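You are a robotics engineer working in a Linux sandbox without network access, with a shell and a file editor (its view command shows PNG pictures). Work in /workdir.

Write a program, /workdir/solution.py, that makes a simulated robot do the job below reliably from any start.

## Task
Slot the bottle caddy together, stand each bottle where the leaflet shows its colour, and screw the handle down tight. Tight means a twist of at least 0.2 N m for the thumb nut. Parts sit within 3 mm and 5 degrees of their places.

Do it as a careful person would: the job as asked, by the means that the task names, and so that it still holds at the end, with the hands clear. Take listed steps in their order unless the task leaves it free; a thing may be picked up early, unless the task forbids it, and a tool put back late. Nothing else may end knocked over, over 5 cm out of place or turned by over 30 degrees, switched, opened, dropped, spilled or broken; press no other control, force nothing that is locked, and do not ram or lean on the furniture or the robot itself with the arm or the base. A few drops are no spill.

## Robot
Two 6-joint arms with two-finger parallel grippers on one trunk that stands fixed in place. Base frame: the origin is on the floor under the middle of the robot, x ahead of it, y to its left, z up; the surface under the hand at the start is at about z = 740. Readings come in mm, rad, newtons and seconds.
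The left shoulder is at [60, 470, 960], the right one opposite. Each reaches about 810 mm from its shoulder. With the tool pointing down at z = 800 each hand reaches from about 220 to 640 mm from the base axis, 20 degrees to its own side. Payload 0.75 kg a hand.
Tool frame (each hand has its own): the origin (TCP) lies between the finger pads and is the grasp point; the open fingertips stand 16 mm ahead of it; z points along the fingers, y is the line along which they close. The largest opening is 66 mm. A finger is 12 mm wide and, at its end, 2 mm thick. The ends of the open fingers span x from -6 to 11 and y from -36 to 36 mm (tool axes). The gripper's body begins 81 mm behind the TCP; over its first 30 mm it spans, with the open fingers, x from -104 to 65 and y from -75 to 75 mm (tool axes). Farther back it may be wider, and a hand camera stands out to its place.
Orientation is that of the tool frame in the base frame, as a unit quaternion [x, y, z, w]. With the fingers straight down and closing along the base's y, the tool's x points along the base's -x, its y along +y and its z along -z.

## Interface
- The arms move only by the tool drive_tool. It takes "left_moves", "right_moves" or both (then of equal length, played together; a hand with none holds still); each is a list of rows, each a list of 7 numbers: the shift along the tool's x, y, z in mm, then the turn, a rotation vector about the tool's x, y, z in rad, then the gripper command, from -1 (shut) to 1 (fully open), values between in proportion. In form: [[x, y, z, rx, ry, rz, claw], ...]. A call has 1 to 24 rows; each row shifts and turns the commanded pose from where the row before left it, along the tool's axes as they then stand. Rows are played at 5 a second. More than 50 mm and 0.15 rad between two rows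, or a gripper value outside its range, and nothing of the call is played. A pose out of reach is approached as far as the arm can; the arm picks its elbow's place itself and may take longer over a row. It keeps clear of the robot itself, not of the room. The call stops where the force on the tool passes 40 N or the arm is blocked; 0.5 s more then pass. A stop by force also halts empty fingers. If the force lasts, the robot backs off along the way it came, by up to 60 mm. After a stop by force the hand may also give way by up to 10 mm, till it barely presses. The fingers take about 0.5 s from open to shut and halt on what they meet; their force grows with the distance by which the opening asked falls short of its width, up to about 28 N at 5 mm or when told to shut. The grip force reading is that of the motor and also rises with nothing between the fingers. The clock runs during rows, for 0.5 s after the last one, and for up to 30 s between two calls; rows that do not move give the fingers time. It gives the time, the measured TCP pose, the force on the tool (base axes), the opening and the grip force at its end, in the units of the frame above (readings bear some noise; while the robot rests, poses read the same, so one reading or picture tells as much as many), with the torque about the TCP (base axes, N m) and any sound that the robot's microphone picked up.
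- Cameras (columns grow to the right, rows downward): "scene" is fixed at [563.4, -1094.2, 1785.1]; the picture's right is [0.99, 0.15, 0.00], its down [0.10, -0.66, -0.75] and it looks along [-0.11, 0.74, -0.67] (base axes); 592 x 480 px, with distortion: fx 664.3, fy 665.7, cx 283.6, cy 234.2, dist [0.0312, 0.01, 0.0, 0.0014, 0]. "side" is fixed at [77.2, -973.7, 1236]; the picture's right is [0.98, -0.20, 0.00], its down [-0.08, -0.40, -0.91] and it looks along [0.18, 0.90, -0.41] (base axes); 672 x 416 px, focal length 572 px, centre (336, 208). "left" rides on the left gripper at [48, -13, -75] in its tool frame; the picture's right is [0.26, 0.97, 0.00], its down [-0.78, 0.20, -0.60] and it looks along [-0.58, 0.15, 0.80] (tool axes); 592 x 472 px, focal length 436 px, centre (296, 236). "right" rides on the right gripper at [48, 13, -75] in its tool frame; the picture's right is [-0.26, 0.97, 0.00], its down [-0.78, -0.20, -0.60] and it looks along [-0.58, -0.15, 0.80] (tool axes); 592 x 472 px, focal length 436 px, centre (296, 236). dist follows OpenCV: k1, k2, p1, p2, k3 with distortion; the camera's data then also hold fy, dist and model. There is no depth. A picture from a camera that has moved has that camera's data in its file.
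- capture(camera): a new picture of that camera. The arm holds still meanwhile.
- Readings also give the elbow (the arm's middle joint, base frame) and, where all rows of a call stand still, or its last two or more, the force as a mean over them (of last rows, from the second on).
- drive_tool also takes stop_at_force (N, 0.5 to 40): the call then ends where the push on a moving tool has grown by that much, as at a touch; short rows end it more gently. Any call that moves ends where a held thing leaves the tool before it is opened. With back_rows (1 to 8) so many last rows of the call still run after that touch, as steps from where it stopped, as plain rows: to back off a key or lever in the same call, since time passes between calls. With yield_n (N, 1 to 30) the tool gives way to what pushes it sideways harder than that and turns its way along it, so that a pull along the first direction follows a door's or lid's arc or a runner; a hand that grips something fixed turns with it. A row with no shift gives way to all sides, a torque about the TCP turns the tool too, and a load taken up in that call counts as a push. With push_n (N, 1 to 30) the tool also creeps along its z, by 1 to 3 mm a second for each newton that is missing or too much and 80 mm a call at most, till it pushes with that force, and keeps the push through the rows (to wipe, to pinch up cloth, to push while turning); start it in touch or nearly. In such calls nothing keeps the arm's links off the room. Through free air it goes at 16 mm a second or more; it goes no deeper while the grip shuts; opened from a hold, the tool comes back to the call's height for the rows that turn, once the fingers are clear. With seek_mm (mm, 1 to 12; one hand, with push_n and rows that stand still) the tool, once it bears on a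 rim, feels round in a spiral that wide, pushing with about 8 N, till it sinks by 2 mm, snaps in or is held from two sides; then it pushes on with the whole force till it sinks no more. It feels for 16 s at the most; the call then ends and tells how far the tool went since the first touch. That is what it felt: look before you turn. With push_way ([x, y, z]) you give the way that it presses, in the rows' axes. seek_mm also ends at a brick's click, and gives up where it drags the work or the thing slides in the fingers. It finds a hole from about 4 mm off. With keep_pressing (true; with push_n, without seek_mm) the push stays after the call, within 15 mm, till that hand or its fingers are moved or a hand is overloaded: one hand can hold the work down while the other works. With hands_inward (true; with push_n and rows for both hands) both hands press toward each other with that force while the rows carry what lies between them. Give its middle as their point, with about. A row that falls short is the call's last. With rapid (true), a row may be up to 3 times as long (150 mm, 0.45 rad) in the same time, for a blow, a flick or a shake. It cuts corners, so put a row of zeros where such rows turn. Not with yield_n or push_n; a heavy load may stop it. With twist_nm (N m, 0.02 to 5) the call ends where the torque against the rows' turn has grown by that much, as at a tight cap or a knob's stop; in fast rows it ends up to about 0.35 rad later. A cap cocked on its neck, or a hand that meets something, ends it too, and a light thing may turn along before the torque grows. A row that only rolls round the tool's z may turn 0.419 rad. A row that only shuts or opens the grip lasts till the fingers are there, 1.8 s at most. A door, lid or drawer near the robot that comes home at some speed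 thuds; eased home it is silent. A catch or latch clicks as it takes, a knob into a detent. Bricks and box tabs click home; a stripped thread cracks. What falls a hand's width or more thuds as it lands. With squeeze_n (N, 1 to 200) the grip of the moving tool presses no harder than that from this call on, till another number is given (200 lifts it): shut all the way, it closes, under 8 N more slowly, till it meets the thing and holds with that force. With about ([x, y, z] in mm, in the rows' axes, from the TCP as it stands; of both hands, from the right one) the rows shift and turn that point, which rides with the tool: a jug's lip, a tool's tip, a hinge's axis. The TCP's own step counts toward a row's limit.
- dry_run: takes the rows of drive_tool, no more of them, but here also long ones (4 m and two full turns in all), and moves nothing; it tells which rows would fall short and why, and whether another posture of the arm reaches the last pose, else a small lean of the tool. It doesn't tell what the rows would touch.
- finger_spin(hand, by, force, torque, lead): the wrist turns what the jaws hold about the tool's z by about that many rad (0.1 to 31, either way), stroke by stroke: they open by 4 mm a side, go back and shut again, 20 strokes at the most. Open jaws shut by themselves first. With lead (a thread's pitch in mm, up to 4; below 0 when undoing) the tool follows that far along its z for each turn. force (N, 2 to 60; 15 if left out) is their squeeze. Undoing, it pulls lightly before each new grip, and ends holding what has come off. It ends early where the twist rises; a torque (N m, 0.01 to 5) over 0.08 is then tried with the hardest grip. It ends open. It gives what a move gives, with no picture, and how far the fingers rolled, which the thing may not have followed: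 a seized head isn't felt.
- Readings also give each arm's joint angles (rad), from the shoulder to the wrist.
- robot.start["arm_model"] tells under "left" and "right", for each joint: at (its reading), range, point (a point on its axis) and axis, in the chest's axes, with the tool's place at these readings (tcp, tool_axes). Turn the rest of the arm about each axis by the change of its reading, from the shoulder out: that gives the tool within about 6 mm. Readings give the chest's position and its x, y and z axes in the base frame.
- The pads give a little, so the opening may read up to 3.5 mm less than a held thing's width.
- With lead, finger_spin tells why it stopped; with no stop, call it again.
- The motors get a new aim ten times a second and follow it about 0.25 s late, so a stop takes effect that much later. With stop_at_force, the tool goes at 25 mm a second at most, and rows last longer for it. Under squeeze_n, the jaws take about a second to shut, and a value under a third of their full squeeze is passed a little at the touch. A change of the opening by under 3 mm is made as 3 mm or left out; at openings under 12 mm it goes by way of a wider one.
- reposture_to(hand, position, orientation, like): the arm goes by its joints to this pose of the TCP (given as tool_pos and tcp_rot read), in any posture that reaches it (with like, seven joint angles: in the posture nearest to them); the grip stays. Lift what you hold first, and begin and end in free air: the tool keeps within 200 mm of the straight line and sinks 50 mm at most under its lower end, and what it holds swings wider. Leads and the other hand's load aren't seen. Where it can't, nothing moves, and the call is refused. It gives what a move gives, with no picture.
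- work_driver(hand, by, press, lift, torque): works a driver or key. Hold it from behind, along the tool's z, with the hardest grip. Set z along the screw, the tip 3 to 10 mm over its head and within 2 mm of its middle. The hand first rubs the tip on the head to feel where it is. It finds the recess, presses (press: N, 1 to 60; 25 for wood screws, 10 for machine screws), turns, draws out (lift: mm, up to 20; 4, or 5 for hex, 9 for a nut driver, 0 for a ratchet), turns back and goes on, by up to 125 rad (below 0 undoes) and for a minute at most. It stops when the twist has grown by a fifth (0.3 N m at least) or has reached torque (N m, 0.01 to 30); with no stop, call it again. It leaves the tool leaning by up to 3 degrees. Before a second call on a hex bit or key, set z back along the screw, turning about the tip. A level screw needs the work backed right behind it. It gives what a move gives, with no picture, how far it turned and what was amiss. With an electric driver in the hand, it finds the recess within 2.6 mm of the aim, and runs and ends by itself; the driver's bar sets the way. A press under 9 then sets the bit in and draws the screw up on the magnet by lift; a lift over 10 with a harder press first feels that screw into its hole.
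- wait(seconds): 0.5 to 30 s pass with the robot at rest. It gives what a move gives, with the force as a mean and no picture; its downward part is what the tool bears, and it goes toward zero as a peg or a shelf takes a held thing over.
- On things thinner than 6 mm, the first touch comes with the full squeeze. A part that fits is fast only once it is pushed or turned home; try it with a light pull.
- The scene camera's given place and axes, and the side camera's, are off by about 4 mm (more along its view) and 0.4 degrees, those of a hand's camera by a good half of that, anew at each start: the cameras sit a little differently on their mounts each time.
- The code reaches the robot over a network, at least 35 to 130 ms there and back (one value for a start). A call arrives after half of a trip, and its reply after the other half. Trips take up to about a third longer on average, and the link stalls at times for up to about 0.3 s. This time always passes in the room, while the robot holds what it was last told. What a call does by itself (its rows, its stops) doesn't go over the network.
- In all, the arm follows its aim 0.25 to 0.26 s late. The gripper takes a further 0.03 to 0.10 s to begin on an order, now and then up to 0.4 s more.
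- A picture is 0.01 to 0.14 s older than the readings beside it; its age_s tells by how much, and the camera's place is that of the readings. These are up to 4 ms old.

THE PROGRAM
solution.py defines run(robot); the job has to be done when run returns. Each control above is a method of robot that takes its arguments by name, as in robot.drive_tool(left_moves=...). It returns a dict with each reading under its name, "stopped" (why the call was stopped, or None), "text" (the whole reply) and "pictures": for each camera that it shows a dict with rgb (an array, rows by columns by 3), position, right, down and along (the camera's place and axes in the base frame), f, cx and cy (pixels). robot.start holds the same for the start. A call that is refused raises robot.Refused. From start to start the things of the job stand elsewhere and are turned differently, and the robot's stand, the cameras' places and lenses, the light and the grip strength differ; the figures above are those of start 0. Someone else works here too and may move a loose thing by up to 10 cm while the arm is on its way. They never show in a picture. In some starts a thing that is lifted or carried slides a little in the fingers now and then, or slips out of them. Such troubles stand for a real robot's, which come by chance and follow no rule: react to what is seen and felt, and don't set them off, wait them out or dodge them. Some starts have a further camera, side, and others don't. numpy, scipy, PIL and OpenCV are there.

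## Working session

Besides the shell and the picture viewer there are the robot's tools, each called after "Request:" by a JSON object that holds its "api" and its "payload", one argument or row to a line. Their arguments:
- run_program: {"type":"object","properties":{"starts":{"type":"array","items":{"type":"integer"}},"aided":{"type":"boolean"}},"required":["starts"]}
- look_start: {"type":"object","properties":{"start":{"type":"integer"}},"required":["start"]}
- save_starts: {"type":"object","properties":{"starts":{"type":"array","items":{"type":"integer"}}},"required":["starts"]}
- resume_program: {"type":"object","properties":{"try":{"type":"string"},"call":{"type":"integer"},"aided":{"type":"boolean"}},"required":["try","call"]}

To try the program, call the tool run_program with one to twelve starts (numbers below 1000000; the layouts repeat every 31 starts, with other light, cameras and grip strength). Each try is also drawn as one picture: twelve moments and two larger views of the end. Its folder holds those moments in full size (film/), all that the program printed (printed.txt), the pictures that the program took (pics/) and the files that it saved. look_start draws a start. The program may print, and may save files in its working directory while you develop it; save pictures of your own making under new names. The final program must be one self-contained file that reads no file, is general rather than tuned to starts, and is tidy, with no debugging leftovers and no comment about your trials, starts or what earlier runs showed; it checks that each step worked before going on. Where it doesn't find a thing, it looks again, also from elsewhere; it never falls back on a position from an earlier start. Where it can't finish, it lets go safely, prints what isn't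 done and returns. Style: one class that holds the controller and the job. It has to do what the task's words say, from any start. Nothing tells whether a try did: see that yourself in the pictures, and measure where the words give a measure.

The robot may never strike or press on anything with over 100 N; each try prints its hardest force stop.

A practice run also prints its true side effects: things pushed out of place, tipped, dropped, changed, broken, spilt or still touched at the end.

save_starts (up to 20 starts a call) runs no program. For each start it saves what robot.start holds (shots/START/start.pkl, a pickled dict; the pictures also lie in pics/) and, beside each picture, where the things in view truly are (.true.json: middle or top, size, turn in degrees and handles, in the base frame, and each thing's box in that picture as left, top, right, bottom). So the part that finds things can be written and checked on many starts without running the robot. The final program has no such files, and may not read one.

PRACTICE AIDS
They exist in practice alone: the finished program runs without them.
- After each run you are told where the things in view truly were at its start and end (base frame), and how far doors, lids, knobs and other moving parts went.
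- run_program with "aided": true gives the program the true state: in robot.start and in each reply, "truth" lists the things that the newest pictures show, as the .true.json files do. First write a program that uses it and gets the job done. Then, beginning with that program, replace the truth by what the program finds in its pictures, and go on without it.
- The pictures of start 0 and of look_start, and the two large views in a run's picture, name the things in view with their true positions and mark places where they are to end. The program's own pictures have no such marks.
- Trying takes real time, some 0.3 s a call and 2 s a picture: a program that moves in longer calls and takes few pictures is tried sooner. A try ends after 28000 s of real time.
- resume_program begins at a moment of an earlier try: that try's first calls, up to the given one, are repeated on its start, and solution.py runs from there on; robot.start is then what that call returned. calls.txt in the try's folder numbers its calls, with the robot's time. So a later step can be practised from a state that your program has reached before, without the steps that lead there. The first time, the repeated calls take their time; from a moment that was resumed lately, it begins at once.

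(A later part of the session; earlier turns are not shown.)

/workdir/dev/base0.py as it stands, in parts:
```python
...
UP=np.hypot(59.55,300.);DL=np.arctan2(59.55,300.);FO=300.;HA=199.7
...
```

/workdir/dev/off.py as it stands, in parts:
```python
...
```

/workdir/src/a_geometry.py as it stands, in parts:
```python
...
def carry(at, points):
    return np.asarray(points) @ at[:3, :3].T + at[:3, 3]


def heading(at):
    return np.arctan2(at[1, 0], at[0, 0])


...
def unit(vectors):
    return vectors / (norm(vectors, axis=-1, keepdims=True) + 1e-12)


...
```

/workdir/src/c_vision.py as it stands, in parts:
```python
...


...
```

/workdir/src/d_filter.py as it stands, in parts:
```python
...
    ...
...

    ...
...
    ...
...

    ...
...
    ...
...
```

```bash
        holes = [(end * STUD_X, 0, 4, z) for end in (-1, 1) for z in (0, HANDLE_HEIGHT)]
        return painted(solid([box(-124, 124, -12, 12, 0, HANDLE_HEIGHT)], rims=holes), ("wood", 1, 16))
    if kind == "nut":
        rims = [(0, 0, 12.5, NUT_HEIGHT), (0, 0, 3, NUT_HEIGHT), (0, 0, 12.5, 4)]
        return painted(solid([], [(0, 0, [(7, 0), (7, 4), (13, 4), (13, NUT_HEIGHT)])], rims, 2, 6), ("brass", 4, 15))
    if kind == "leaflet":
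        return solid([prism([(0, 0), (3, 0), (100, 265), (97, 265)], 0, -210, 210)], step=6, grain=40)
    return {"frame": frame_shape, "stand": stand_shape}[kind]()


@cache
def finger_shape(side):
    """A finger with its pad in the plane y = 0, and the edges of it that its own camera sees."""
    def section(z, x0, x1, y0, y1):
        return box(x0, x1, side * y0, side * y1, z, z)[:4]
    waist, heel = section(-12, -12, 14, 0, 14), section(-50, -25, 22, 6, 30)
    shape = solid([np.vstack([section(16, -2, 8.5, 0, 2.5), waist]), np.vstack([waist, heel]),
                   np.vstack([heel, section(-81, -18, 18, 8, 30)])], step=8, grain=12)
    lines = [((8.554, 2.94, 14), (15.853, 18.403, -22), 24), ((-2.246, 0.109, 14), (-17.305, 4.27, -28), 24),
             ((4, -0.087, 15.857), (-3, -0.029, 15.62), 6)]
    shape.marks = np.vstack([np.linspace(a, b, count) for a, b, count in lines]) * [1, side, 1]
    shape.mark_ways = unit(np.vstack([[np.subtract(b, a)] * count for a, b, count in lines]) * [1, side, 1])
    return shape


@cache
def arm_shapes(hand):
    """Upper arm, forearm, wrist and gripper body, in the frames that links() gives."""
    y = -13 if hand == "left" else 12
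    gripper = [box(-18, 18, -75, 75, -110, -81), box(-26, 22, -26, 26, -155, -110),
               box(-104, -26, -22, 22, -150, -100), box(18, 65, y - 11, y + 11, -100, -72)]
    return [solid(pieces, step=grain, grain=grain) for pieces, grain in (
        ([box(-70, 30, -35, 35, 0, 330)], 60), ([box(-25, 25, -35, 35, -25, 300)], 35),
        ([box(-28, 28, -32, 32, -25, 50)], 25), (gripper, 14))]


def arm_parts(hand, q, width):
    """The shapes of an arm with their poses, the gripper's body and the two fingers last."""
    frames = links(hand, q)
    parts = list(zip(arm_shapes(hand), (frames[1], frames[2], frames[4], frames[5])))
    return parts + [(finger_shape(side), frames[5] @ pose(y=side * width / 2)) for side in (-1, 1)]


def hides(shape, points, eye, margin=-0.08):
    """Which points the shape hides from the eye, all given in the shape's own frame."""
    ray = eye - points
    along = np.clip(((shape.middle - points) * ray).sum(1) / (ray * ray).sum(1), 0, 1)
    hidden = norm(points + along[:, None] * ray - shape.middle, axis=1) < shape.radius + 2
    if hidden.any():
        near = shape.planes[:, :, :3] @ points[hidden].T + shape.planes[:, :, 3:] - margin
        far = (shape.planes[:, :, :3] @ eye + shape.planes[:, :, 3] - margin)[:, :, None]
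        crossing = near / (near - far + 1e-12)
        enter = np.where(near > 0, np.where(far > 0, 2, crossing), 0).max(1)
        leave = np.where((far > 0) & (near <= 0), crossing, 1).min(1)
        hidden[hidden] = (enter < leave).any(0)
    return hidden


def clearance(points, obstacles, enough=40.0):
    """The least distance from points to obstacles (shapes with poses), up to enough."""
    least = enough
    for shape, at in obstacles:
        local = (points - at[:3, 3]) @ at[:3, :3]
        bounds = np.maximum(shape.corners.min(0) - local, local - shape.corners.max(0)).max(1)
        close = bounds < max(least, 0)
        if close.any():
            least = min(least, np.maximum(depths(shape.planes, local[close]), bounds[close]).min())
    return least


E
cat > c_vision.py <<'E'
# ---------------------------------------------------------------- matching shapes to pictures

# Each paint's log(red / green) and log(blue / green) with the table taken as grey, and their spread.
PAINTS = {"wood": (0.30, -0.45, 0.09, 0.18), "brown": (0.60, -0.70, 0.15, 0.25), "green": (-0.60, -0.15, 0.25, 0.13),
          "brass": (0.30, -1.0, 0.13, 0.45), "red": (1.2, -0.1, 0.35, 0.25), "yellow": (0.13, -1.3, 0.09, 0.5),
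          "blue": (-0.5, 0.65, 0.3, 0.25), "cider": (-0.9, -1.0, 0.45, 0.45), "bitter": (0.7, -0.3, 0.35, 0.25),
          "ginger": (0.3, -1.1, 0.1, 0.4)}
BINS = 8


def project(view, points):
    return points[..., :2] / np.maximum(points[..., 2:], 1) * view.focal + view.centre


def lookup(image, pixels, *layer):
    """Values at the nearest pixels; the border stands in for all that lies beyond it."""
    rows, columns = image.shape[-2:]
    column = np.clip(pixels[..., 0] + 0.5, 0, columns - 1).astype(int)
    return image[(*layer, np.clip(pixels[..., 1] + 0.5, 0, rows - 1).astype(int), column)]


def finger_mask(view, mount, width):
    """The pixels that the hand's own fingers cover, and the picture's border."""
    rows, columns = view.size
    grid = np.stack(np.meshgrid(np.arange(2, columns, 4), np.arange(2, rows, 4)), -1)
    rays = np.c_[(grid.reshape(-1, 2) - view.centre) / view.focal, np.ones(grid.size // 2)] * 200
    covered = False
    for side in (-1, 1):
        eye = pose(y=-side * width / 2) @ mount
        covered = covered | hides(finger_shape(side), carry(eye, rays), eye[:3, 3], 0.9)
    mask = cv2.resize(covered.reshape(grid.shape[:2]).astype(np.uint8), (columns, rows), interpolation=cv2.INTER_NEAREST)
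    mask[:4] = mask[-4:] = mask[:, :4] = mask[:, -4:] = 1
    return mask > 0


def develop(view, rgb):
    """Adds to a view its tones, colours, and the distance to the nearest edge of each direction."""
    view.tone = cv2.GaussianBlur(np.sqrt(rgb.astype(np.float32) + 4) * 16, (0, 0), 0.7)
    smooth = cv2.GaussianBlur(view.tone, (0, 0), 0.8)
    dx, dy = cv2.Sobel(smooth, -1, 1, 0) / 8, cv2.Sobel(smooth, -1, 0, 1) / 8
    xx, yy, xy = (dx * dx).sum(2), (dy * dy).sum(2), (dx * dy).sum(2)
    angle, strength = np.arctan2(2 * xy, xx - yy) / 2, np.sqrt((xx + yy + np.hypot(xx - yy, 2 * xy)) / 2)
    view.faint = max(1.2, 2.5 * float(np.median(strength)))
    slopes = [(50 * strength * part(angle)).astype(np.int16) for part in (np.cos, np.sin)]
    edges = cv2.Canny(*slopes, 50 * view.faint, 100 * view.faint, L2gradient=True) > 0
    view.distance = np.array([
        cv2.distanceTransform((~edges | (np.abs(wrap(angle - k * np.pi / BINS, np.pi)) > 0.33)).astype(np.uint8),
                              cv2.DIST_L2, 3) for k in range(BINS)])
    logs = np.log(cv2.GaussianBlur(rgb.astype(np.float32), (0, 0), 1.0) + 4)
    view.chroma, view.light, view.likeness = logs[..., ::2] - logs[..., 1:2], logs[..., 1], {}


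def likeness(view, paint):
    """How much each pixel looks like a paint, from 0 to 1."""
    if paint not in view.likeness:
        off = (view.chroma - view.cast - PAINTS[paint][:2]) / PAINTS[paint][2:]
        view.likeness[paint] = np.exp(-0.5 * np.maximum((off * off).sum(2) - 1.5, 0)).astype(np.float32)
    return view.likeness[paint]


def in_sight(view, points, at, blockers):
    """Which points of a thing at a pose (camera frame, as are the blockers') the view can show."""
    points = carry(at, points)
    seen = (points[:, 2] > 20) & ~lookup(view.mask, project(view, points))
    for shape, other, margin in blockers:
        if seen.any():
            back = inv(other)
            seen[seen] = ~hides(shape, carry(back, points[seen]), back[:3, 3], margin)
    return seen


def edge_samples(view, shape, at, blockers):
    """The visible points of a shape's edges, each with the normal of its plane through the eye."""
    eye = inv(at)[:3, 3]
    points, normals = [shape.points], [unit(np.cross(shape.ways, shape.points - eye))]
    x, y, radius, z, slope = shape.outline.T
    cosine = (radius + slope * (z - eye[2])) / np.hypot(eye[0] - x, eye[1] - y)
    for side in (-1, 1):
        angle = np.arctan2(eye[1] - y, eye[0] - x) + side * np.arccos(np.clip(cosine, -1, 1))
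        grazed = np.abs(cosine) < 0.97
        points.append(np.c_[x + radius * np.cos(angle), y + radius * np.sin(angle), z][grazed])
        normals.append(unit(np.c_[np.cos(angle), np.sin(angle), slope])[grazed])
    points, normals = np.vstack(points), np.vstack(normals)
    seen = in_sight(view, points, at, [*blockers, (shape, at, -0.08)])
    return points[seen], normals[seen]


def in_picture(view, points, normals, at):
    """Pixels and picture normals of edge samples, and how a step of the thing moves them along those."""
    placed, across = carry(at, points), (normals @ at[:3, :3].T)[:, :2]
    gain = view.focal / (np.maximum(placed[:, 2], 1) * (norm(across, axis=1) + 1e-6))
    return project(view, placed), unit(across), np.c_[normals, np.cross(points, normals)] * gain[:, None]


def nearest_edges(view, pixels, across, span):
    """The offset along each normal to the best edge within span, and the trust it deserves."""
    offsets = np.arange(-span - 1, span + 1.1, 0.5)
    profile = 0
    for shift in (-2, 0, 2):
        at = pixels[:, None] + across[:, None] * offsets[:, None] + shift * (across[:, None, ::-1] * [1, -1])
        profile = profile + cv2.remap(view.tone, at.astype(np.float32), None, cv2.INTER_LINEAR,
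                                      borderMode=cv2.BORDER_REPLICATE) / 3
    slope, offsets = norm(profile[:, 2:] - profile[:, :-2], axis=2), offsets[1:-1]
    peak = (slope[:, 1:-1] > slope[:, :-2]) & (slope[:, 1:-1] >= slope[:, 2:])
    merit = peak * np.minimum(slope[:, 1:-1], 8 * view.faint) * np.exp(-0.5 * (offsets[1:-1] / (0.6 * span)) ** 2)
    row, best = np.arange(len(pixels)), merit.argmax(1) + 1
    before, top, after = (slope[row, best + k] for k in (-1, 0, 1))
    offset = offsets[best] + 0.5 * np.clip(0.5 * (before - after) / (before - 2 * top + after - 1e-6), -1, 1)
    return offset, np.clip((top / view.faint - 1) / 1.5, 0, 1) * (merit.max(1) > 0)


def moved_pixels(view, points, at, steps):
    turns = at[:3, :3] @ Rotation.from_rotvec(steps[:, 3:]).as_matrix()
    return project(view, points @ turns.transpose(0, 2, 1) + carry(at, steps[:, :3])[:, None])


def paint_scores(view, paints, at, steps):
    """How well the colours fit after each step: the mean over the paints that are in sight."""
    scores = []
    for name, points in paints:
        pixels = moved_pixels(view, points, at, steps)
        free = ~lookup(view.mask, pixels)
        scores.append(((lookup(likeness(view, name), pixels) * free).sum(1) + 0.3) / (free.sum(1) + 1))
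    return np.mean(scores, 0) if scores else np.full(len(steps), 0.6)


def rough_steps(view, points, normals, paints, at, spread, rng):
    """A few steps from the expected pose, as far as its spread allows, that bring it onto edges."""
    some = rng.permutation(len(points))[:140]
    _, across, gain = in_picture(view, points[some], normals[some], at)
    bins = np.round(np.arctan2(across[:, 1], across[:, 0]) * BINS / np.pi).astype(int) % BINS
    root = np.linalg.cholesky(spread)
    power, axes = np.linalg.eigh((gain @ root).T @ (gain @ root) / len(some))
    power, root = np.maximum(power, 0), root @ axes
    if power.sum() < 0.5:
        return [np.zeros(6)]
    scale = np.clip(np.sqrt(power.max()) / 3, 1.5, 8)
    cloud = rng.normal(size=(int(min(12000, 60 * np.sqrt(1 + 4 * power / scale ** 2).prod())), 6)) * 1.3
    while True:
        steps = cloud @ root.T
        distance = lookup(view.distance, moved_pixels(view, points[some], at, steps), bins)
        score = (np.mean(1 / (1 + (distance / scale) ** 2), 1) + 0.5 * paint_scores(view, paints, at, steps)
                 - 0.004 * (cloud ** 2).sum(1))
        best = []
        for candidate in cloud[np.argsort(-score)[:300]]:
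            if len(best) < 12 and all(power @ (candidate - kept) ** 2 > scale ** 2 for kept in best):
                best.append(candidate)
        if scale < 1.1:
            return [root @ candidate for candidate in best[:3]]
        scatter = rng.normal(size=(90, len(best), 6)) * 0.5 / np.sqrt(1 + power / scale ** 2)
        cloud, scale = np.vstack([best, (best + scatter).reshape(-1, 6)]), scale * 0.7


def refine(view, sampler, at, spread, step):
    """Draws a pose onto the edges near it. Gives the step, what the picture says of it, and the fit."""
    prior = inv(spread)
    for span in (3, 2.5, 2, 2):
        if span != 2.5:
            points, normals = sampler(at @ step_pose(step))
        if len(points) < 12:
            return None
        pixels, across, _ = in_picture(view, points, normals, at @ step_pose(step))
        offset, trust = nearest_edges(view, pixels, across, span)
        found = pixels + across * offset[:, None]
        for _ in range(3):
            pixels, _, gain = in_picture(view, points, normals, at @ step_pose(step))
            miss = ((found - pixels) * across).sum(1)
            weight = trust / (1 + (miss / (0.3 * span)) ** 2)
            information, pull = gain.T @ (gain * weight[:, None]), gain.T @ (weight * miss)
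            evidence = pull + information @ step
            step = np.linalg.solve(information + prior, evidence)
    return SimpleNamespace(step=step, information=information, evidence=evidence, fit=weight.mean(), count=len(points),
                           surprise=step @ prior @ step, pixels=pixels, weight=weight)


def match(view, shape, at, spread, blockers, rng, sampler=None):
    """The best match of a shape near a pose in the camera's frame, or None if it is out of sight."""
    sampler = sampler or (lambda placed: edge_samples(view, shape, placed, blockers))
    spread = spread + np.diag([1e-4] * 3 + [1e-8] * 3)
    points, normals = sampler(at)
    if len(points) < 16:
        return None
    paints = [(name, probes[in_sight(view, probes, at, blockers)]) for name, probes in shape.paints]
    paints = [(name, probes) for name, probes in paints if len(probes) > 2]
    results = [refine(view, sampler, at, spread, step)
               for step in rough_steps(view, points, normals, paints, at, spread, rng)]
    results = [result for result in results if result]
    for result in results:
        result.colour = paint_scores(view, paints, at, result.step[None])[0]
        result.merit = result.fit + 0.5 * result.colour - 0.004 * result.surprise
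    return max(results, key=lambda result: result.merit, default=None)


E
cat > d_filter.py <<'E'
# ---------------------------------------------------------------- the controller

OFFSET_SPREAD = np.array([0.02, 0.025, 0.025, 0.04, 0.04, 0.04])
DRIFT_SPREAD = np.array([0.0015, 0.002, 0.002, 0.003, 0.003, 0.003])
EYE_SPREAD = np.array([2.0, 2.0, 3.5, 0.005, 0.005, 0.005])
MODEL_NOISE = np.diag([0.15] * 3 + [0.0012] * 3) ** 2
ROUND = (*BOTTLE_PAINTS, "nut")


def on_table(kind, shift, turn):
    """The spread of a thing that stands on the table."""
    return np.array([shift, shift, 0.3, 0.002, 0.002, 0 if kind in ROUND else turn])


class Caddy:
    """Holds the estimate of the scene, the arm control and the job."""

    def __init__(self, robot):
        self.robot, self.reading = robot, robot.start
        self.rng = np.random.default_rng(1)
        self.things, self.arms = [], {}
        self.covariance = np.diag(np.tile(np.r_[OFFSET_SPREAD, DRIFT_SPREAD, EYE_SPREAD], 2) ** 2)
        for index, hand in enumerate(HANDS):
            q = self.joints(hand)
            mount = inv(forward(hand, q)) @ self.camera_reading(robot.start["pictures"][hand])
            self.arms[hand] = SimpleNamespace(
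                slot=18 * index, offset=np.zeros(6), drift=np.zeros(6), drift_at=q, mount=mount, eye=mount.copy(),
                cast=None, aim=forward(hand, q), goal=q, lag=np.zeros(6), way=np.zeros(6), claw=1.0, held=None)

    # ------------------------------------------------------------ readings and the filter

    def joints(self, hand):
        """The arm's joint angles as read, from both the joints' and the tool's reading."""
        tool = assemble(Rotation.from_quat(self.reading[f"{hand}_tcp_rot"]).as_matrix(), self.reading[f"{hand}_tool_pos"])
        q = np.delete(self.reading[f"{hand}_joint angles"], 2) * JOINT_SIGNS[hand]
        weights = np.array([1, 1, 1, 200, 200, 200])
        gain = weights[:, None] * (inv(adjoint(tool)) @ joint_twists(hand, q))
        return q + np.linalg.solve(gain.T @ gain + 300 ** 2 * np.eye(6),
                                   gain.T @ (weights * step_between(forward(hand, q), tool)))

    def width(self, hand):
        return self.reading[f"{hand}_width"]

    @staticmethod
    def camera_reading(picture):
        axes = np.array([picture["right"], picture["down"], picture["along"]]).T
        return assemble(Rotation.from_matrix(axes).as_matrix(), picture["position"])

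    def error(self, hand, q):
        """True less read joint angles: a lasting offset, and a drift that holds only near the last look."""
        arm = self.arms[hand]
        return arm.offset + arm.drift * self.kinship(hand, q)

    def kinship(self, hand, q):
        return np.exp(-norm((q - self.arms[hand].drift_at) * [1, 1, 1, 0.7, 0.7, 0.3]) / 0.8)

    def true_joints(self, hand, q=None):
        q = self.joints(hand) if q is None else q
        return q + self.error(hand, q)

    def tool(self, hand):
        return forward(hand, self.true_joints(hand))

    def where(self, thing):
        if thing.parent is None:
            return thing.local
        return (self.tool(thing.parent) if thing.parent in HANDS else self.where(thing.parent)) @ thing.local

    def sway(self, thing, q=None):
        """How the state's errors move a thing, or a hand at the reading q: a twist for each."""
        if thing in HANDS:
            gain, slot = np.zeros((6, len(self.covariance))), self.arms[thing].slot
            gain[:, slot:slot + 12] = np.tile(joint_twists(thing, self.true_joints(thing, q)), 2)
            return gain
        gain = np.zeros((6, len(self.covariance))) if thing.parent is None else self.sway(thing.parent)
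        gain[:, thing.slot:thing.slot + 6] = adjoint(self.where(thing))
        return gain

    def drift_to(self, hand, q):
        arm, keep = self.arms[hand], self.kinship(hand, q)
        part = slice(arm.slot + 6, arm.slot + 12)
        self.covariance[part] *= keep
        self.covariance[:, part] *= keep
        self.covariance[part, part] += np.diag((1 - keep ** 2) * DRIFT_SPREAD ** 2)
        arm.drift, arm.drift_at = arm.drift * keep, q

    def add(self, kind, local, spread, parent=None):
        thing = SimpleNamespace(kind=kind, shape=shape_of(kind), slot=len(self.covariance), fitted=False, misses=0)
        self.covariance = np.pad(self.covariance, (0, 6))
        self.things.append(thing)
        self.anchor(thing, parent, local, spread)
        return thing

    def anchor(self, thing, parent, local, spread):
        """Sets what a thing rests on or is held by, its pose there, and how unsure that is."""
        thing.parent, thing.local = parent, local
        part = slice(thing.slot, thing.slot + 6)
        self.covariance[part] = self.covariance[:, part] = 0
        self.loosen(thing, spread)

    def loosen(self, thing, spread):
        part = slice(thing.slot, thing.slot + 6)
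        self.covariance[part, part] += np.diag(np.square(spread))

    def absorb(self, gain, result, noise=MODEL_NOISE):
        """Updates the filter with a match whose step depends on the state through gain."""
        soften = inv(np.eye(6) + result.information @ noise)
        information, evidence = soften @ result.information, soften @ result.evidence
        reach = self.covariance @ gain.T
        kalman = reach @ inv(np.eye(6) + information @ gain @ reach)
        change = kalman @ evidence
        self.covariance -= kalman @ information @ reach.T
        self.covariance = (self.covariance + self.covariance.T) / 2
        for arm in self.arms.values():
            offset, drift, eye = change[arm.slot:arm.slot + 18].reshape(3, 6)
            arm.offset, arm.drift, arm.eye = arm.offset + offset, arm.drift + drift, arm.eye @ step_pose(eye)
        for thing in self.things:
            thing.local = thing.local @ step_pose(change[thing.slot:thing.slot + 6])

    # ------------------------------------------------------------ looking

    def blank_view(self, hand, q):
        picture = self.robot.start["pictures"][hand]
        view = SimpleNamespace(hand=hand, q=q, size=picture["rgb"].shape[:2], focal=picture["f"],
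                               centre=np.array([picture["cx"], picture["cy"]]) - 0.5, width=self.width(hand))
        view.mask = finger_mask(view, self.arms[hand].eye, view.width)
        view.parts = arm_parts(OTHER[hand], self.true_joints(OTHER[hand]), self.width(OTHER[hand]))
        return view

    def snap(self, hand):
        arm = self.arms[hand]
        picture = self.robot.capture(camera=hand)["pictures"][hand]
        view = self.blank_view(hand, inverse(hand, self.camera_reading(picture) @ inv(arm.mount)))
        develop(view, picture["rgb"])
        if arm.cast is None:
            grey = view.chroma[~view.mask & (view.light > np.log(50)) & (view.light < np.log(220))]
            arm.cast = np.zeros(2)
            for radius in (0.3, 0.15, 0.08, 0.05):
                arm.cast = np.median(grey[norm(grey - arm.cast, axis=1) < radius], 0)
        view.cast = arm.cast
        return view

    def camera(self, view):
        return forward(view.hand, self.true_joints(view.hand, view.q)) @ self.arms[view.hand].eye

    def blockers(self, view, but=()):
        back = inv(self.camera(view))
        return ([(shape, back @ at, 2.0) for shape, at in view.parts]
                + [(thing.shape, back @ self.where(thing), 0.0) for thing in self.things
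                   if not any(thing is spared for spared in but)])

    def sight(self, view, at, sway):
        """How the state's errors show as a step of a thing at a pose, as the view's camera sees it."""
        camera, slot = self.sway(view.hand, view.q), self.arms[view.hand].slot
        camera[:, slot + 12:slot + 18] = adjoint(self.camera(view))
        return inv(adjoint(at)) @ (sway - camera)

    def compare(self, view, thing):
        """Matches a thing where the filter expects it, and leaves the filter as it is."""
        self.drift_to(view.hand, view.q)
        if thing.parent == OTHER[view.hand]:
            self.drift_to(thing.parent, self.joints(thing.parent))
        at = self.where(thing)
        sway = self.sway(thing)
        if thing.parent == view.hand:
            at = forward(view.hand, self.true_joints(view.hand, view.q)) @ thing.local
            sway = self.sway(view.hand, view.q)
            sway[:, thing.slot:thing.slot + 6] = adjoint(at)
        gain = self.sight(view, at, sway)
        result = match(view, thing.shape, inv(self.camera(view)) @ at, gain @ self.covariance @ gain.T,
                       self.blockers(view, [thing]), self.rng)
        if result:
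            result.gain = gain
        return result

    def see_fingers(self, view):
        """Finds how the camera really sits on the hand from the edges of both fingers."""
        arm = self.arms[view.hand]
        points = np.vstack([finger_shape(side).marks + [0, side * view.width / 2, 0] for side in (-1, 1)])
        ways = np.vstack([finger_shape(side).mark_ways for side in (-1, 1)])

        def sampler(at):
            inside = (np.abs(project(view, carry(at, points)) - view.centre) < view.centre - 6).all(1)
            return points[inside], unit(np.cross(ways, points - inv(at)[:3, 3]))[inside]
        gain = np.zeros((6, len(self.covariance)))
        gain[:, arm.slot + 12:arm.slot + 18] = -adjoint(arm.eye)
        result = match(view, finger_shape(1), inv(arm.eye), gain @ self.covariance @ gain.T, [], self.rng, sampler)
        if result and result.fit > 0.55:
            self.absorb(gain, result, np.diag([0.4, 0.15, 0.3, 0.002, 0.002, 0.002]) ** 2)
            view.mask = finger_mask(view, arm.eye, view.width)
        return result
E
cat > ../dev/off.py <<'E'
"""offline helpers: replay logged pictures through the filter"""
import pickle,sys,time,os
src=''.join(open('/workdir/src/'+f).read() for f in sorted(os.listdir('/workdir/src')) if f.endswith('.py'))
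exec(compile(src,'core','exec'))
np.set_printoptions(precision=2,suppress=True,linewidth=180)
TRUTH=pickle.load(open('/workdir/dev/truth.pkl','rb'))
class Replay:
    Refused=RuntimeError
    def __init__(s,start): s.start=pickle.load(open(f'/workdir/shots/{start}/start.pkl','rb'))
    def capture(s,camera): return {'pictures':{camera:s.pic}}
def load(c,l):
    c.reading=l['r'];c.robot.pic=l['pic'];v=c.snap(l['cam']);v.rgb=l['pic']['rgb'];return v
def kind_of(n):
    for k in('frame','stand','middle','side','cross','cider','bitter','ginger','handle','nut'):
        if k in n: return k
def seed(c,things,sd=1.):
    for t in things:
        k=kind_of(t['name'])
        if k and t['centre'][1]>-600:
            z=748 if k in('middle','side','cross') else 740
            c.add(k,pose(*t['centre'][:2],z,t['yaw']*DEG*(k not in ROUND)),on_table(k,sd,.01)+([0,0,0,.03,0,0] if z==748 else 0))
def draw(v,results,sc=1,mask=False):
    im=cv2.resize(v.rgb[:,:,::-1].copy(),None,fx=sc,fy=sc,interpolation=cv2.INTER_CUBIC)
    if mask:
        m=cv2.resize(v.mask.astype(np.uint8),None,fx=sc,fy=sc,interpolation=0);im[cv2.morphologyEx(m,cv2.MORPH_GRADIENT,np.ones((2,2)))>0]=(255,0,255)
    for r in results:
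        for u,w in zip(r.pixels,r.weight): cv2.circle(im,tuple(((u+.5)*sc).astype(int)),1 if sc>=2 else 0,(0,int(255*w),int(255*(1-w))),-1)
    return cv2.rotate(im,cv2.ROTATE_180)
def sheet(ims,n,name='a'):
    ims=list(ims)
    while len(ims)%n: ims.append(ims[0]*0)
    cv2.imwrite(f'/workdir/view/{name}.png',np.vstack([np.hstack(ims[i:i+n]) for i in range(0,len(ims),n)]))
E
cd ../dev; cat > t1.py <<'E'
from off import *
L=pickle.load(open('../runs/012_start0/log.pkl','rb'))
c=Caddy(Replay(0));seed(c,TRUTH[0]);V=[];R=[]
for i,l in enumerate(L[:18]):
    t0=time.time();v=load(c,l);V.append(v)
    if i<3: r=c.see_fingers(v);print('fingers',r.fit,step_between(c.arms['left'].mount,c.arms['left'].eye))
    out=[];rs=[]
    for t in sorted(c.things,key=lambda t:-t.shape.radius):
        r=c.compare(v,t)
        if r:
            out.append(f'{t.kind}:{r.count}/{r.fit:.2f}/{r.colour:.2f}/{r.surprise:.0f}');rs.append(r);r.thing=t
            if r.fit>.4 and r.count>60: c.absorb(r.gain,r)
    R.append(rs);print(i,f'{time.time()-t0:.1f}s',f'{v.faint:.1f}',' '.join(out))
print(c.arms['left'].offset*1e3,c.arms['left'].cast)
pickle.dump((c,V,R),open('t1.pkl','wb'))
sheet([draw(V[i],R[i],1.5,True) for i in(0,3,5,11)],2)
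E
python3 t1.py
```

```text
fingers 0.9326855249458151 [ 1.09 -2.12 -2.64  0.    0.   -0.  ]
0 0.4s 2.0 frame:886/0.85/0.81/5 handle:164/0.79/0.94/1 stand:44/0.61/0.60/1
fingers 0.9285766060309216 [ 1.05 -2.07 -2.66  0.    0.   -0.  ]
1 0.4s 2.3 frame:661/0.80/0.85/2 handle:36/0.60/0.60/12 bitter:100/0.74/0.83/5 cider:70/0.60/0.46/0 cider:71/0.56/0.46/2 ginger:155/0.62/0.83/2 ginger:36/0.76/0.60/0 nut:69/0.67/0.95/7
fingers 0.9344526794896795 [ 1.03 -2.09 -2.63  0.    0.   -0.  ]
2 0.5s 2.4 frame:393/0.85/0.91/5 handle:165/0.79/0.93/7 stand:434/0.74/0.60/11 side:278/0.76/0.90/2 side:238/0.79/0.93/1 middle:221/0.79/0.43/1 cross:208/0.81/0.67/1 cross:185/0.84/0.73/1
3 0.2s 2.5 handle:220/0.81/0.96/3 stand:719/0.63/0.60/9 side:280/0.77/0.76/5 side:262/0.86/0.63/2 middle:233/0.84/0.67/1 cross:280/0.94/0.18/2 cross:250/0.73/0.45/2
4 0.2s 2.2 stand:258/0.70/0.60/9 side:247/0.72/0.79/2 side:217/0.81/0.44/2 middle:210/0.83/0.90/2 cross:219/0.78/0.59/6 cross:205/0.76/0.36/5
5 0.3s 2.0 frame:565/0.77/0.81/23 stand:204/0.65/0.60/11 side:192/0.63/0.98/17 side:169/0.73/0.98/10 middle:187/0.79/0.37/9 cross:124/0.90/0.65/4 cross:124/0.82/0.69/4
6 0.3s 2.6 frame:281/0.58/0.85/4 handle:154/0.83/0.95/3 stand:679/0.74/0.60/18 side:230/0.77/0.50/2 side:308/0.78/0.35/4 middle:269/0.84/0.34/1 cross:223/0.80/0.37/1 cross:187/0.79/0.45/0 bitter:62/0.70/0.60/3 cider:37/0.76/0.60/3 nut:19/0.68/0.92/0 nut:72/0.75/0.36/3
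7 0.2s 2.2 frame:15/0.92/0.60/0 handle:206/0.90/0.96/1 stand:256/0.70/0.60/4 side:22/0.93/0.67/1 side:66/0.86/0.70/0 middle:120/0.76/0.58/2 cross:136/0.83/0.47/4 cross:156/0.83/0.55/3
8 0.1s 1.2 handle:113/0.94/0.94/8
9 0.1s 1.6 nut:66/0.54/0.97/22
10 0.2s 1.6 frame:24/0.83/0.60/9 bitter:62/0.73/0.60/4 cider:47/0.56/0.60/3 ginger:16/0.50/0.60/2 nut:22/0.51/0.60/6 nut:68/0.31/0.92/14
11 0.3s 2.0 frame:23/0.92/0.60/11 bitter:154/0.54/0.89/12 bitter:107/0.48/0.77/1 cider:101/0.62/0.70/0 cider:116/0.50/0.82/2 ginger:139/0.56/0.69/5 nut:70/0.34/0.85/1
12 0.3s 2.2 bitter:127/0.54/0.85/3 bitter:80/0.40/0.71/3 cider:102/0.54/0.71/0 cider:108/0.44/0.82/1 ginger:47/0.57/0.60/3 ginger:136/0.61/0.57/0 nut:55/0.48/0.90/9
13 0.3s 2.2 frame:21/0.75/0.60/3 bitter:122/0.53/0.88/1 bitter:118/0.50/0.77/4 cider:118/0.63/0.75/3 cider:137/0.55/0.80/2 ginger:87/0.68/0.54/0 ginger:134/0.53/0.62/1 nut:69/0.55/0.92/1
14 0.2s 1.7 frame:510/0.78/0.83/8 ginger:68/0.53/0.65/1 nut:69/0.61/0.95/1
15 0.2s 1.9 frame:706/0.82/0.82/5 handle:95/0.80/0.95/2 ginger:67/0.55/0.88/2
16 0.1s 1.6 
17 0.1s 1.7 
[-17.82  12.63 -14.11  62.37  27.07 -14.06] [ 0.03 -0.08]
```

View /workdir/view/a.png

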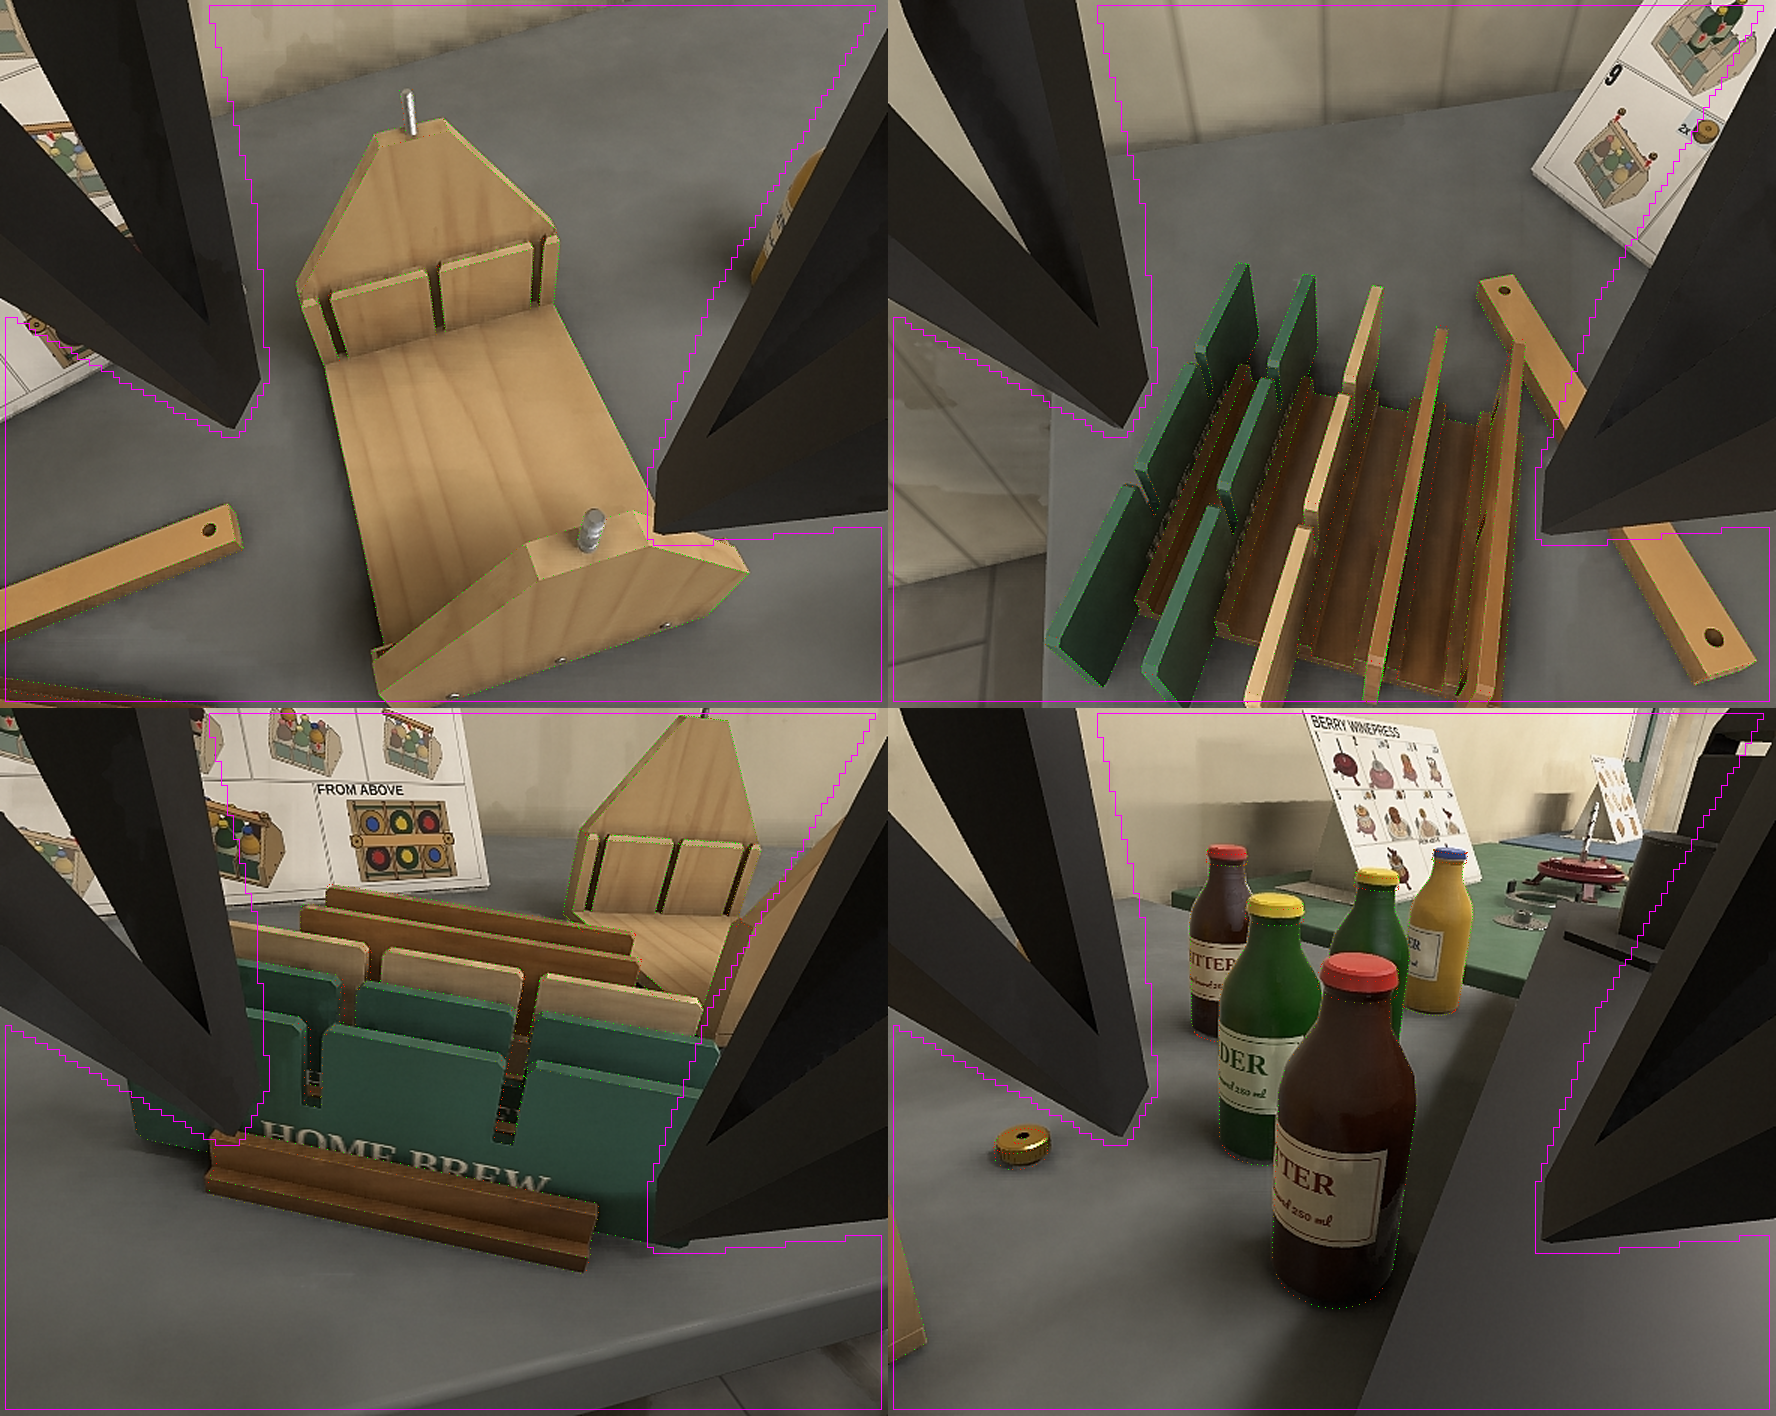

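```bash
cd /workdir/dev; cat > rect.py <<'E'
from off import *
def rect(v,M,o,ax,ay,xr,yr,sc,grid=5,gain=1.):
    """plane o+x*ax+y*ay of a thing at M (camera frame)"""
    x=np.arange(xr[0],xr[1],1/sc)+.5/sc;y=np.arange(yr[1],yr[0],-1/sc)-.5/sc;X,Y=np.meshgrid(x,y)
    P=np.array(o)+X[...,None]*np.array(ax)+Y[...,None]*np.array(ay)
    u=project(v,carry(M,P)).astype('f4');im=cv2.remap(v.rgb[:,:,::-1].copy(),u,None,cv2.INTER_CUBIC)
    im=(np.clip((im/255.)**.7*gain,0,1)*255).astype('u1');g=im.copy()
    for a in np.arange(np.ceil(xr[0]/grid)*grid,xr[1],grid):
        p=int((a-xr[0])*sc);cv2.line(g,(p,0),(p,9999),(255,255,0),1)
        if a%(2*grid)==0: cv2.putText(im,f'{a:.0f}',(p+1,10),0,.35,(0,255,255));cv2.putText(g,f'{a:.0f}',(p+1,10),0,.35,(0,255,255))
    for a in np.arange(np.ceil(yr[0]/grid)*grid,yr[1],grid):
        p=int((yr[1]-a)*sc);cv2.line(g,(0,p),(9999,p),(255,255,0),1)
        if a%(2*grid)==0: cv2.putText(im,f'{a:.0f}',(0,p-1),0,.35,(0,255,255));cv2.putText(g,f'{a:.0f}',(0,p-1),0,.35,(0,255,255))
    return cv2.addWeighted(im,.75,g,.25,0)
def pack(ims,W=1800,name='a'):
    rows=[[]]
    for im in ims:
        if sum(i.shape[1]+4 for i in rows[-1])+im.shape[1]>W: rows.append([])
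        rows[-1].append(im)
    out=[]
    for r in rows:
        H=max(i.shape[0] for i in r);o=np.zeros((H+4,W,3),'u1');x=0
        for i in r: o[:i.shape[0],x:x+i.shape[1]]=i;x+=i.shape[1]+4
        out.append(o)
    cv2.imwrite(f'/workdir/view/{name}.png',np.vstack(out))
E
cat > t2.py <<'E'
from rect import *
L=pickle.load(open('../runs/012_start0/log.pkl','rb'))
c=Caddy(Replay(0));seed(c,TRUTH[0]);V=[];Ms=[]
for k in range(2):
  V=[];Ms=[]
  for i,l in enumerate(L[:18]):
    v=load(c,l);V.append(v)
    if i<3: c.see_fingers(v)
    for t in sorted(c.things,key=lambda t:-t.shape.radius):
        r=c.compare(v,t)
        if r and r.fit>.4 and r.count>50: c.absorb(r.gain,r)
    Ms.append(c.camera(v))
for t in c.things: print(t.kind,c.where(t)[:3,3],round(heading(c.where(t))/DEG,1),round(np.arcsin(c.where(t)[2,1])/DEG,1))
def th(k,P): return min((t for t in c.things if t.kind==k),key=lambda t:norm(c.where(t)[:2,3]-P))
def face(i,t,xr,yr,sc,**k):
    M=inv(Ms[i])@c.where(t);s=np.sign(inv(M)[1,3]);return rect(V[i],M,[0,3*s,0],[1,0,0],[0,0,1],xr,yr,sc,**k)
def sil(i,t,xr,yr,sc,o=(0,0,0),**k):
    M=inv(Ms[i])@c.where(t);e=inv(M)[:3,3]-o;return rect(V[i],M,o,unit(np.cross(UP,e)),[0,0,1],xr,yr,sc,**k)
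ims=[face(5,th('side',(370,377)),(-110,110),(-10,68),5),face(4,th('cross',(483,274)),(-90,30),(-10,68),5,gain=1.3),
 sil(11,th('bitter',(228,-113)),(-35,35),(-25,160),4,gain=1.2),sil(12,th('cider',(302,-194)),(-35,35),(60,160),7),sil(13,th('ginger',(467,-221)),(-35,35),(-20,160),4),
 sil(12,th('nut',(411,-115)),(-20,20),(-10,25),10),sil(10,th('nut',(259,109)),(-20,20),(-15,30),9)]
t=th('nut',(259,109));ims.append(rect(V[9],inv(Ms[9])@c.where(t),[0,0,14],[1,0,0],[0,1,0],(-17,17),(-17,17),10))
t=th('handle',(0,0));ims.append(rect(V[8],inv(Ms[8])@c.where(t),[0,0,15],[1,0,0],[0,1,0],(-130,-95),(-17,17),10))
t=th('frame',(0,0));ims.append(sil(14,t,(-15,15),(155,195),10,o=np.array([-111,0,0])))
pack(ims)
pickle.dump((V,Ms,[(t.kind,c.where(t)) for t in c.things],c.arms),open('t2.pkl','wb'))
E
sed -i "s/^exec(compile(src,'core','exec'))/exec(compile(src,'core','exec'),globals())/" off.py; python3 t2.py
```

```text
frame [484.39  38.   742.9 ] -19.1 0.0
side [368.12 379.37 747.77] -132.4 -0.1
side [396.17 353.61 747.83] -132.4 -0.0
middle [424.43 327.85 747.89] -132.4 0.1
cross [452.6  302.17 747.75] -132.4 0.2
cross [481.06 276.32 747.78] -132.4 0.5
bitter [ 226.02 -111.59  739.83] 0.0 0.0
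bitter [ 407.75 -332.2   740.03] -0.0 0.1
cider [ 285.94 -319.67  739.91] 0.0 0.1
cider [ 301.07 -193.72  739.88] 0.0 0.1
ginger [ 465.65 -219.77  740.35] -0.0 0.1
ginger [ 270.86 -482.03  740.41] -0.0 0.0
handle [568.81 300.29 739.21] -103.6 0.2
nut [ 409.34 -113.69  739.56] 0.0 -0.0
nut [256.79 109.8  739.39] 0.0 -0.0
stand [424.43 327.92 739.12] -132.3 0.3
```

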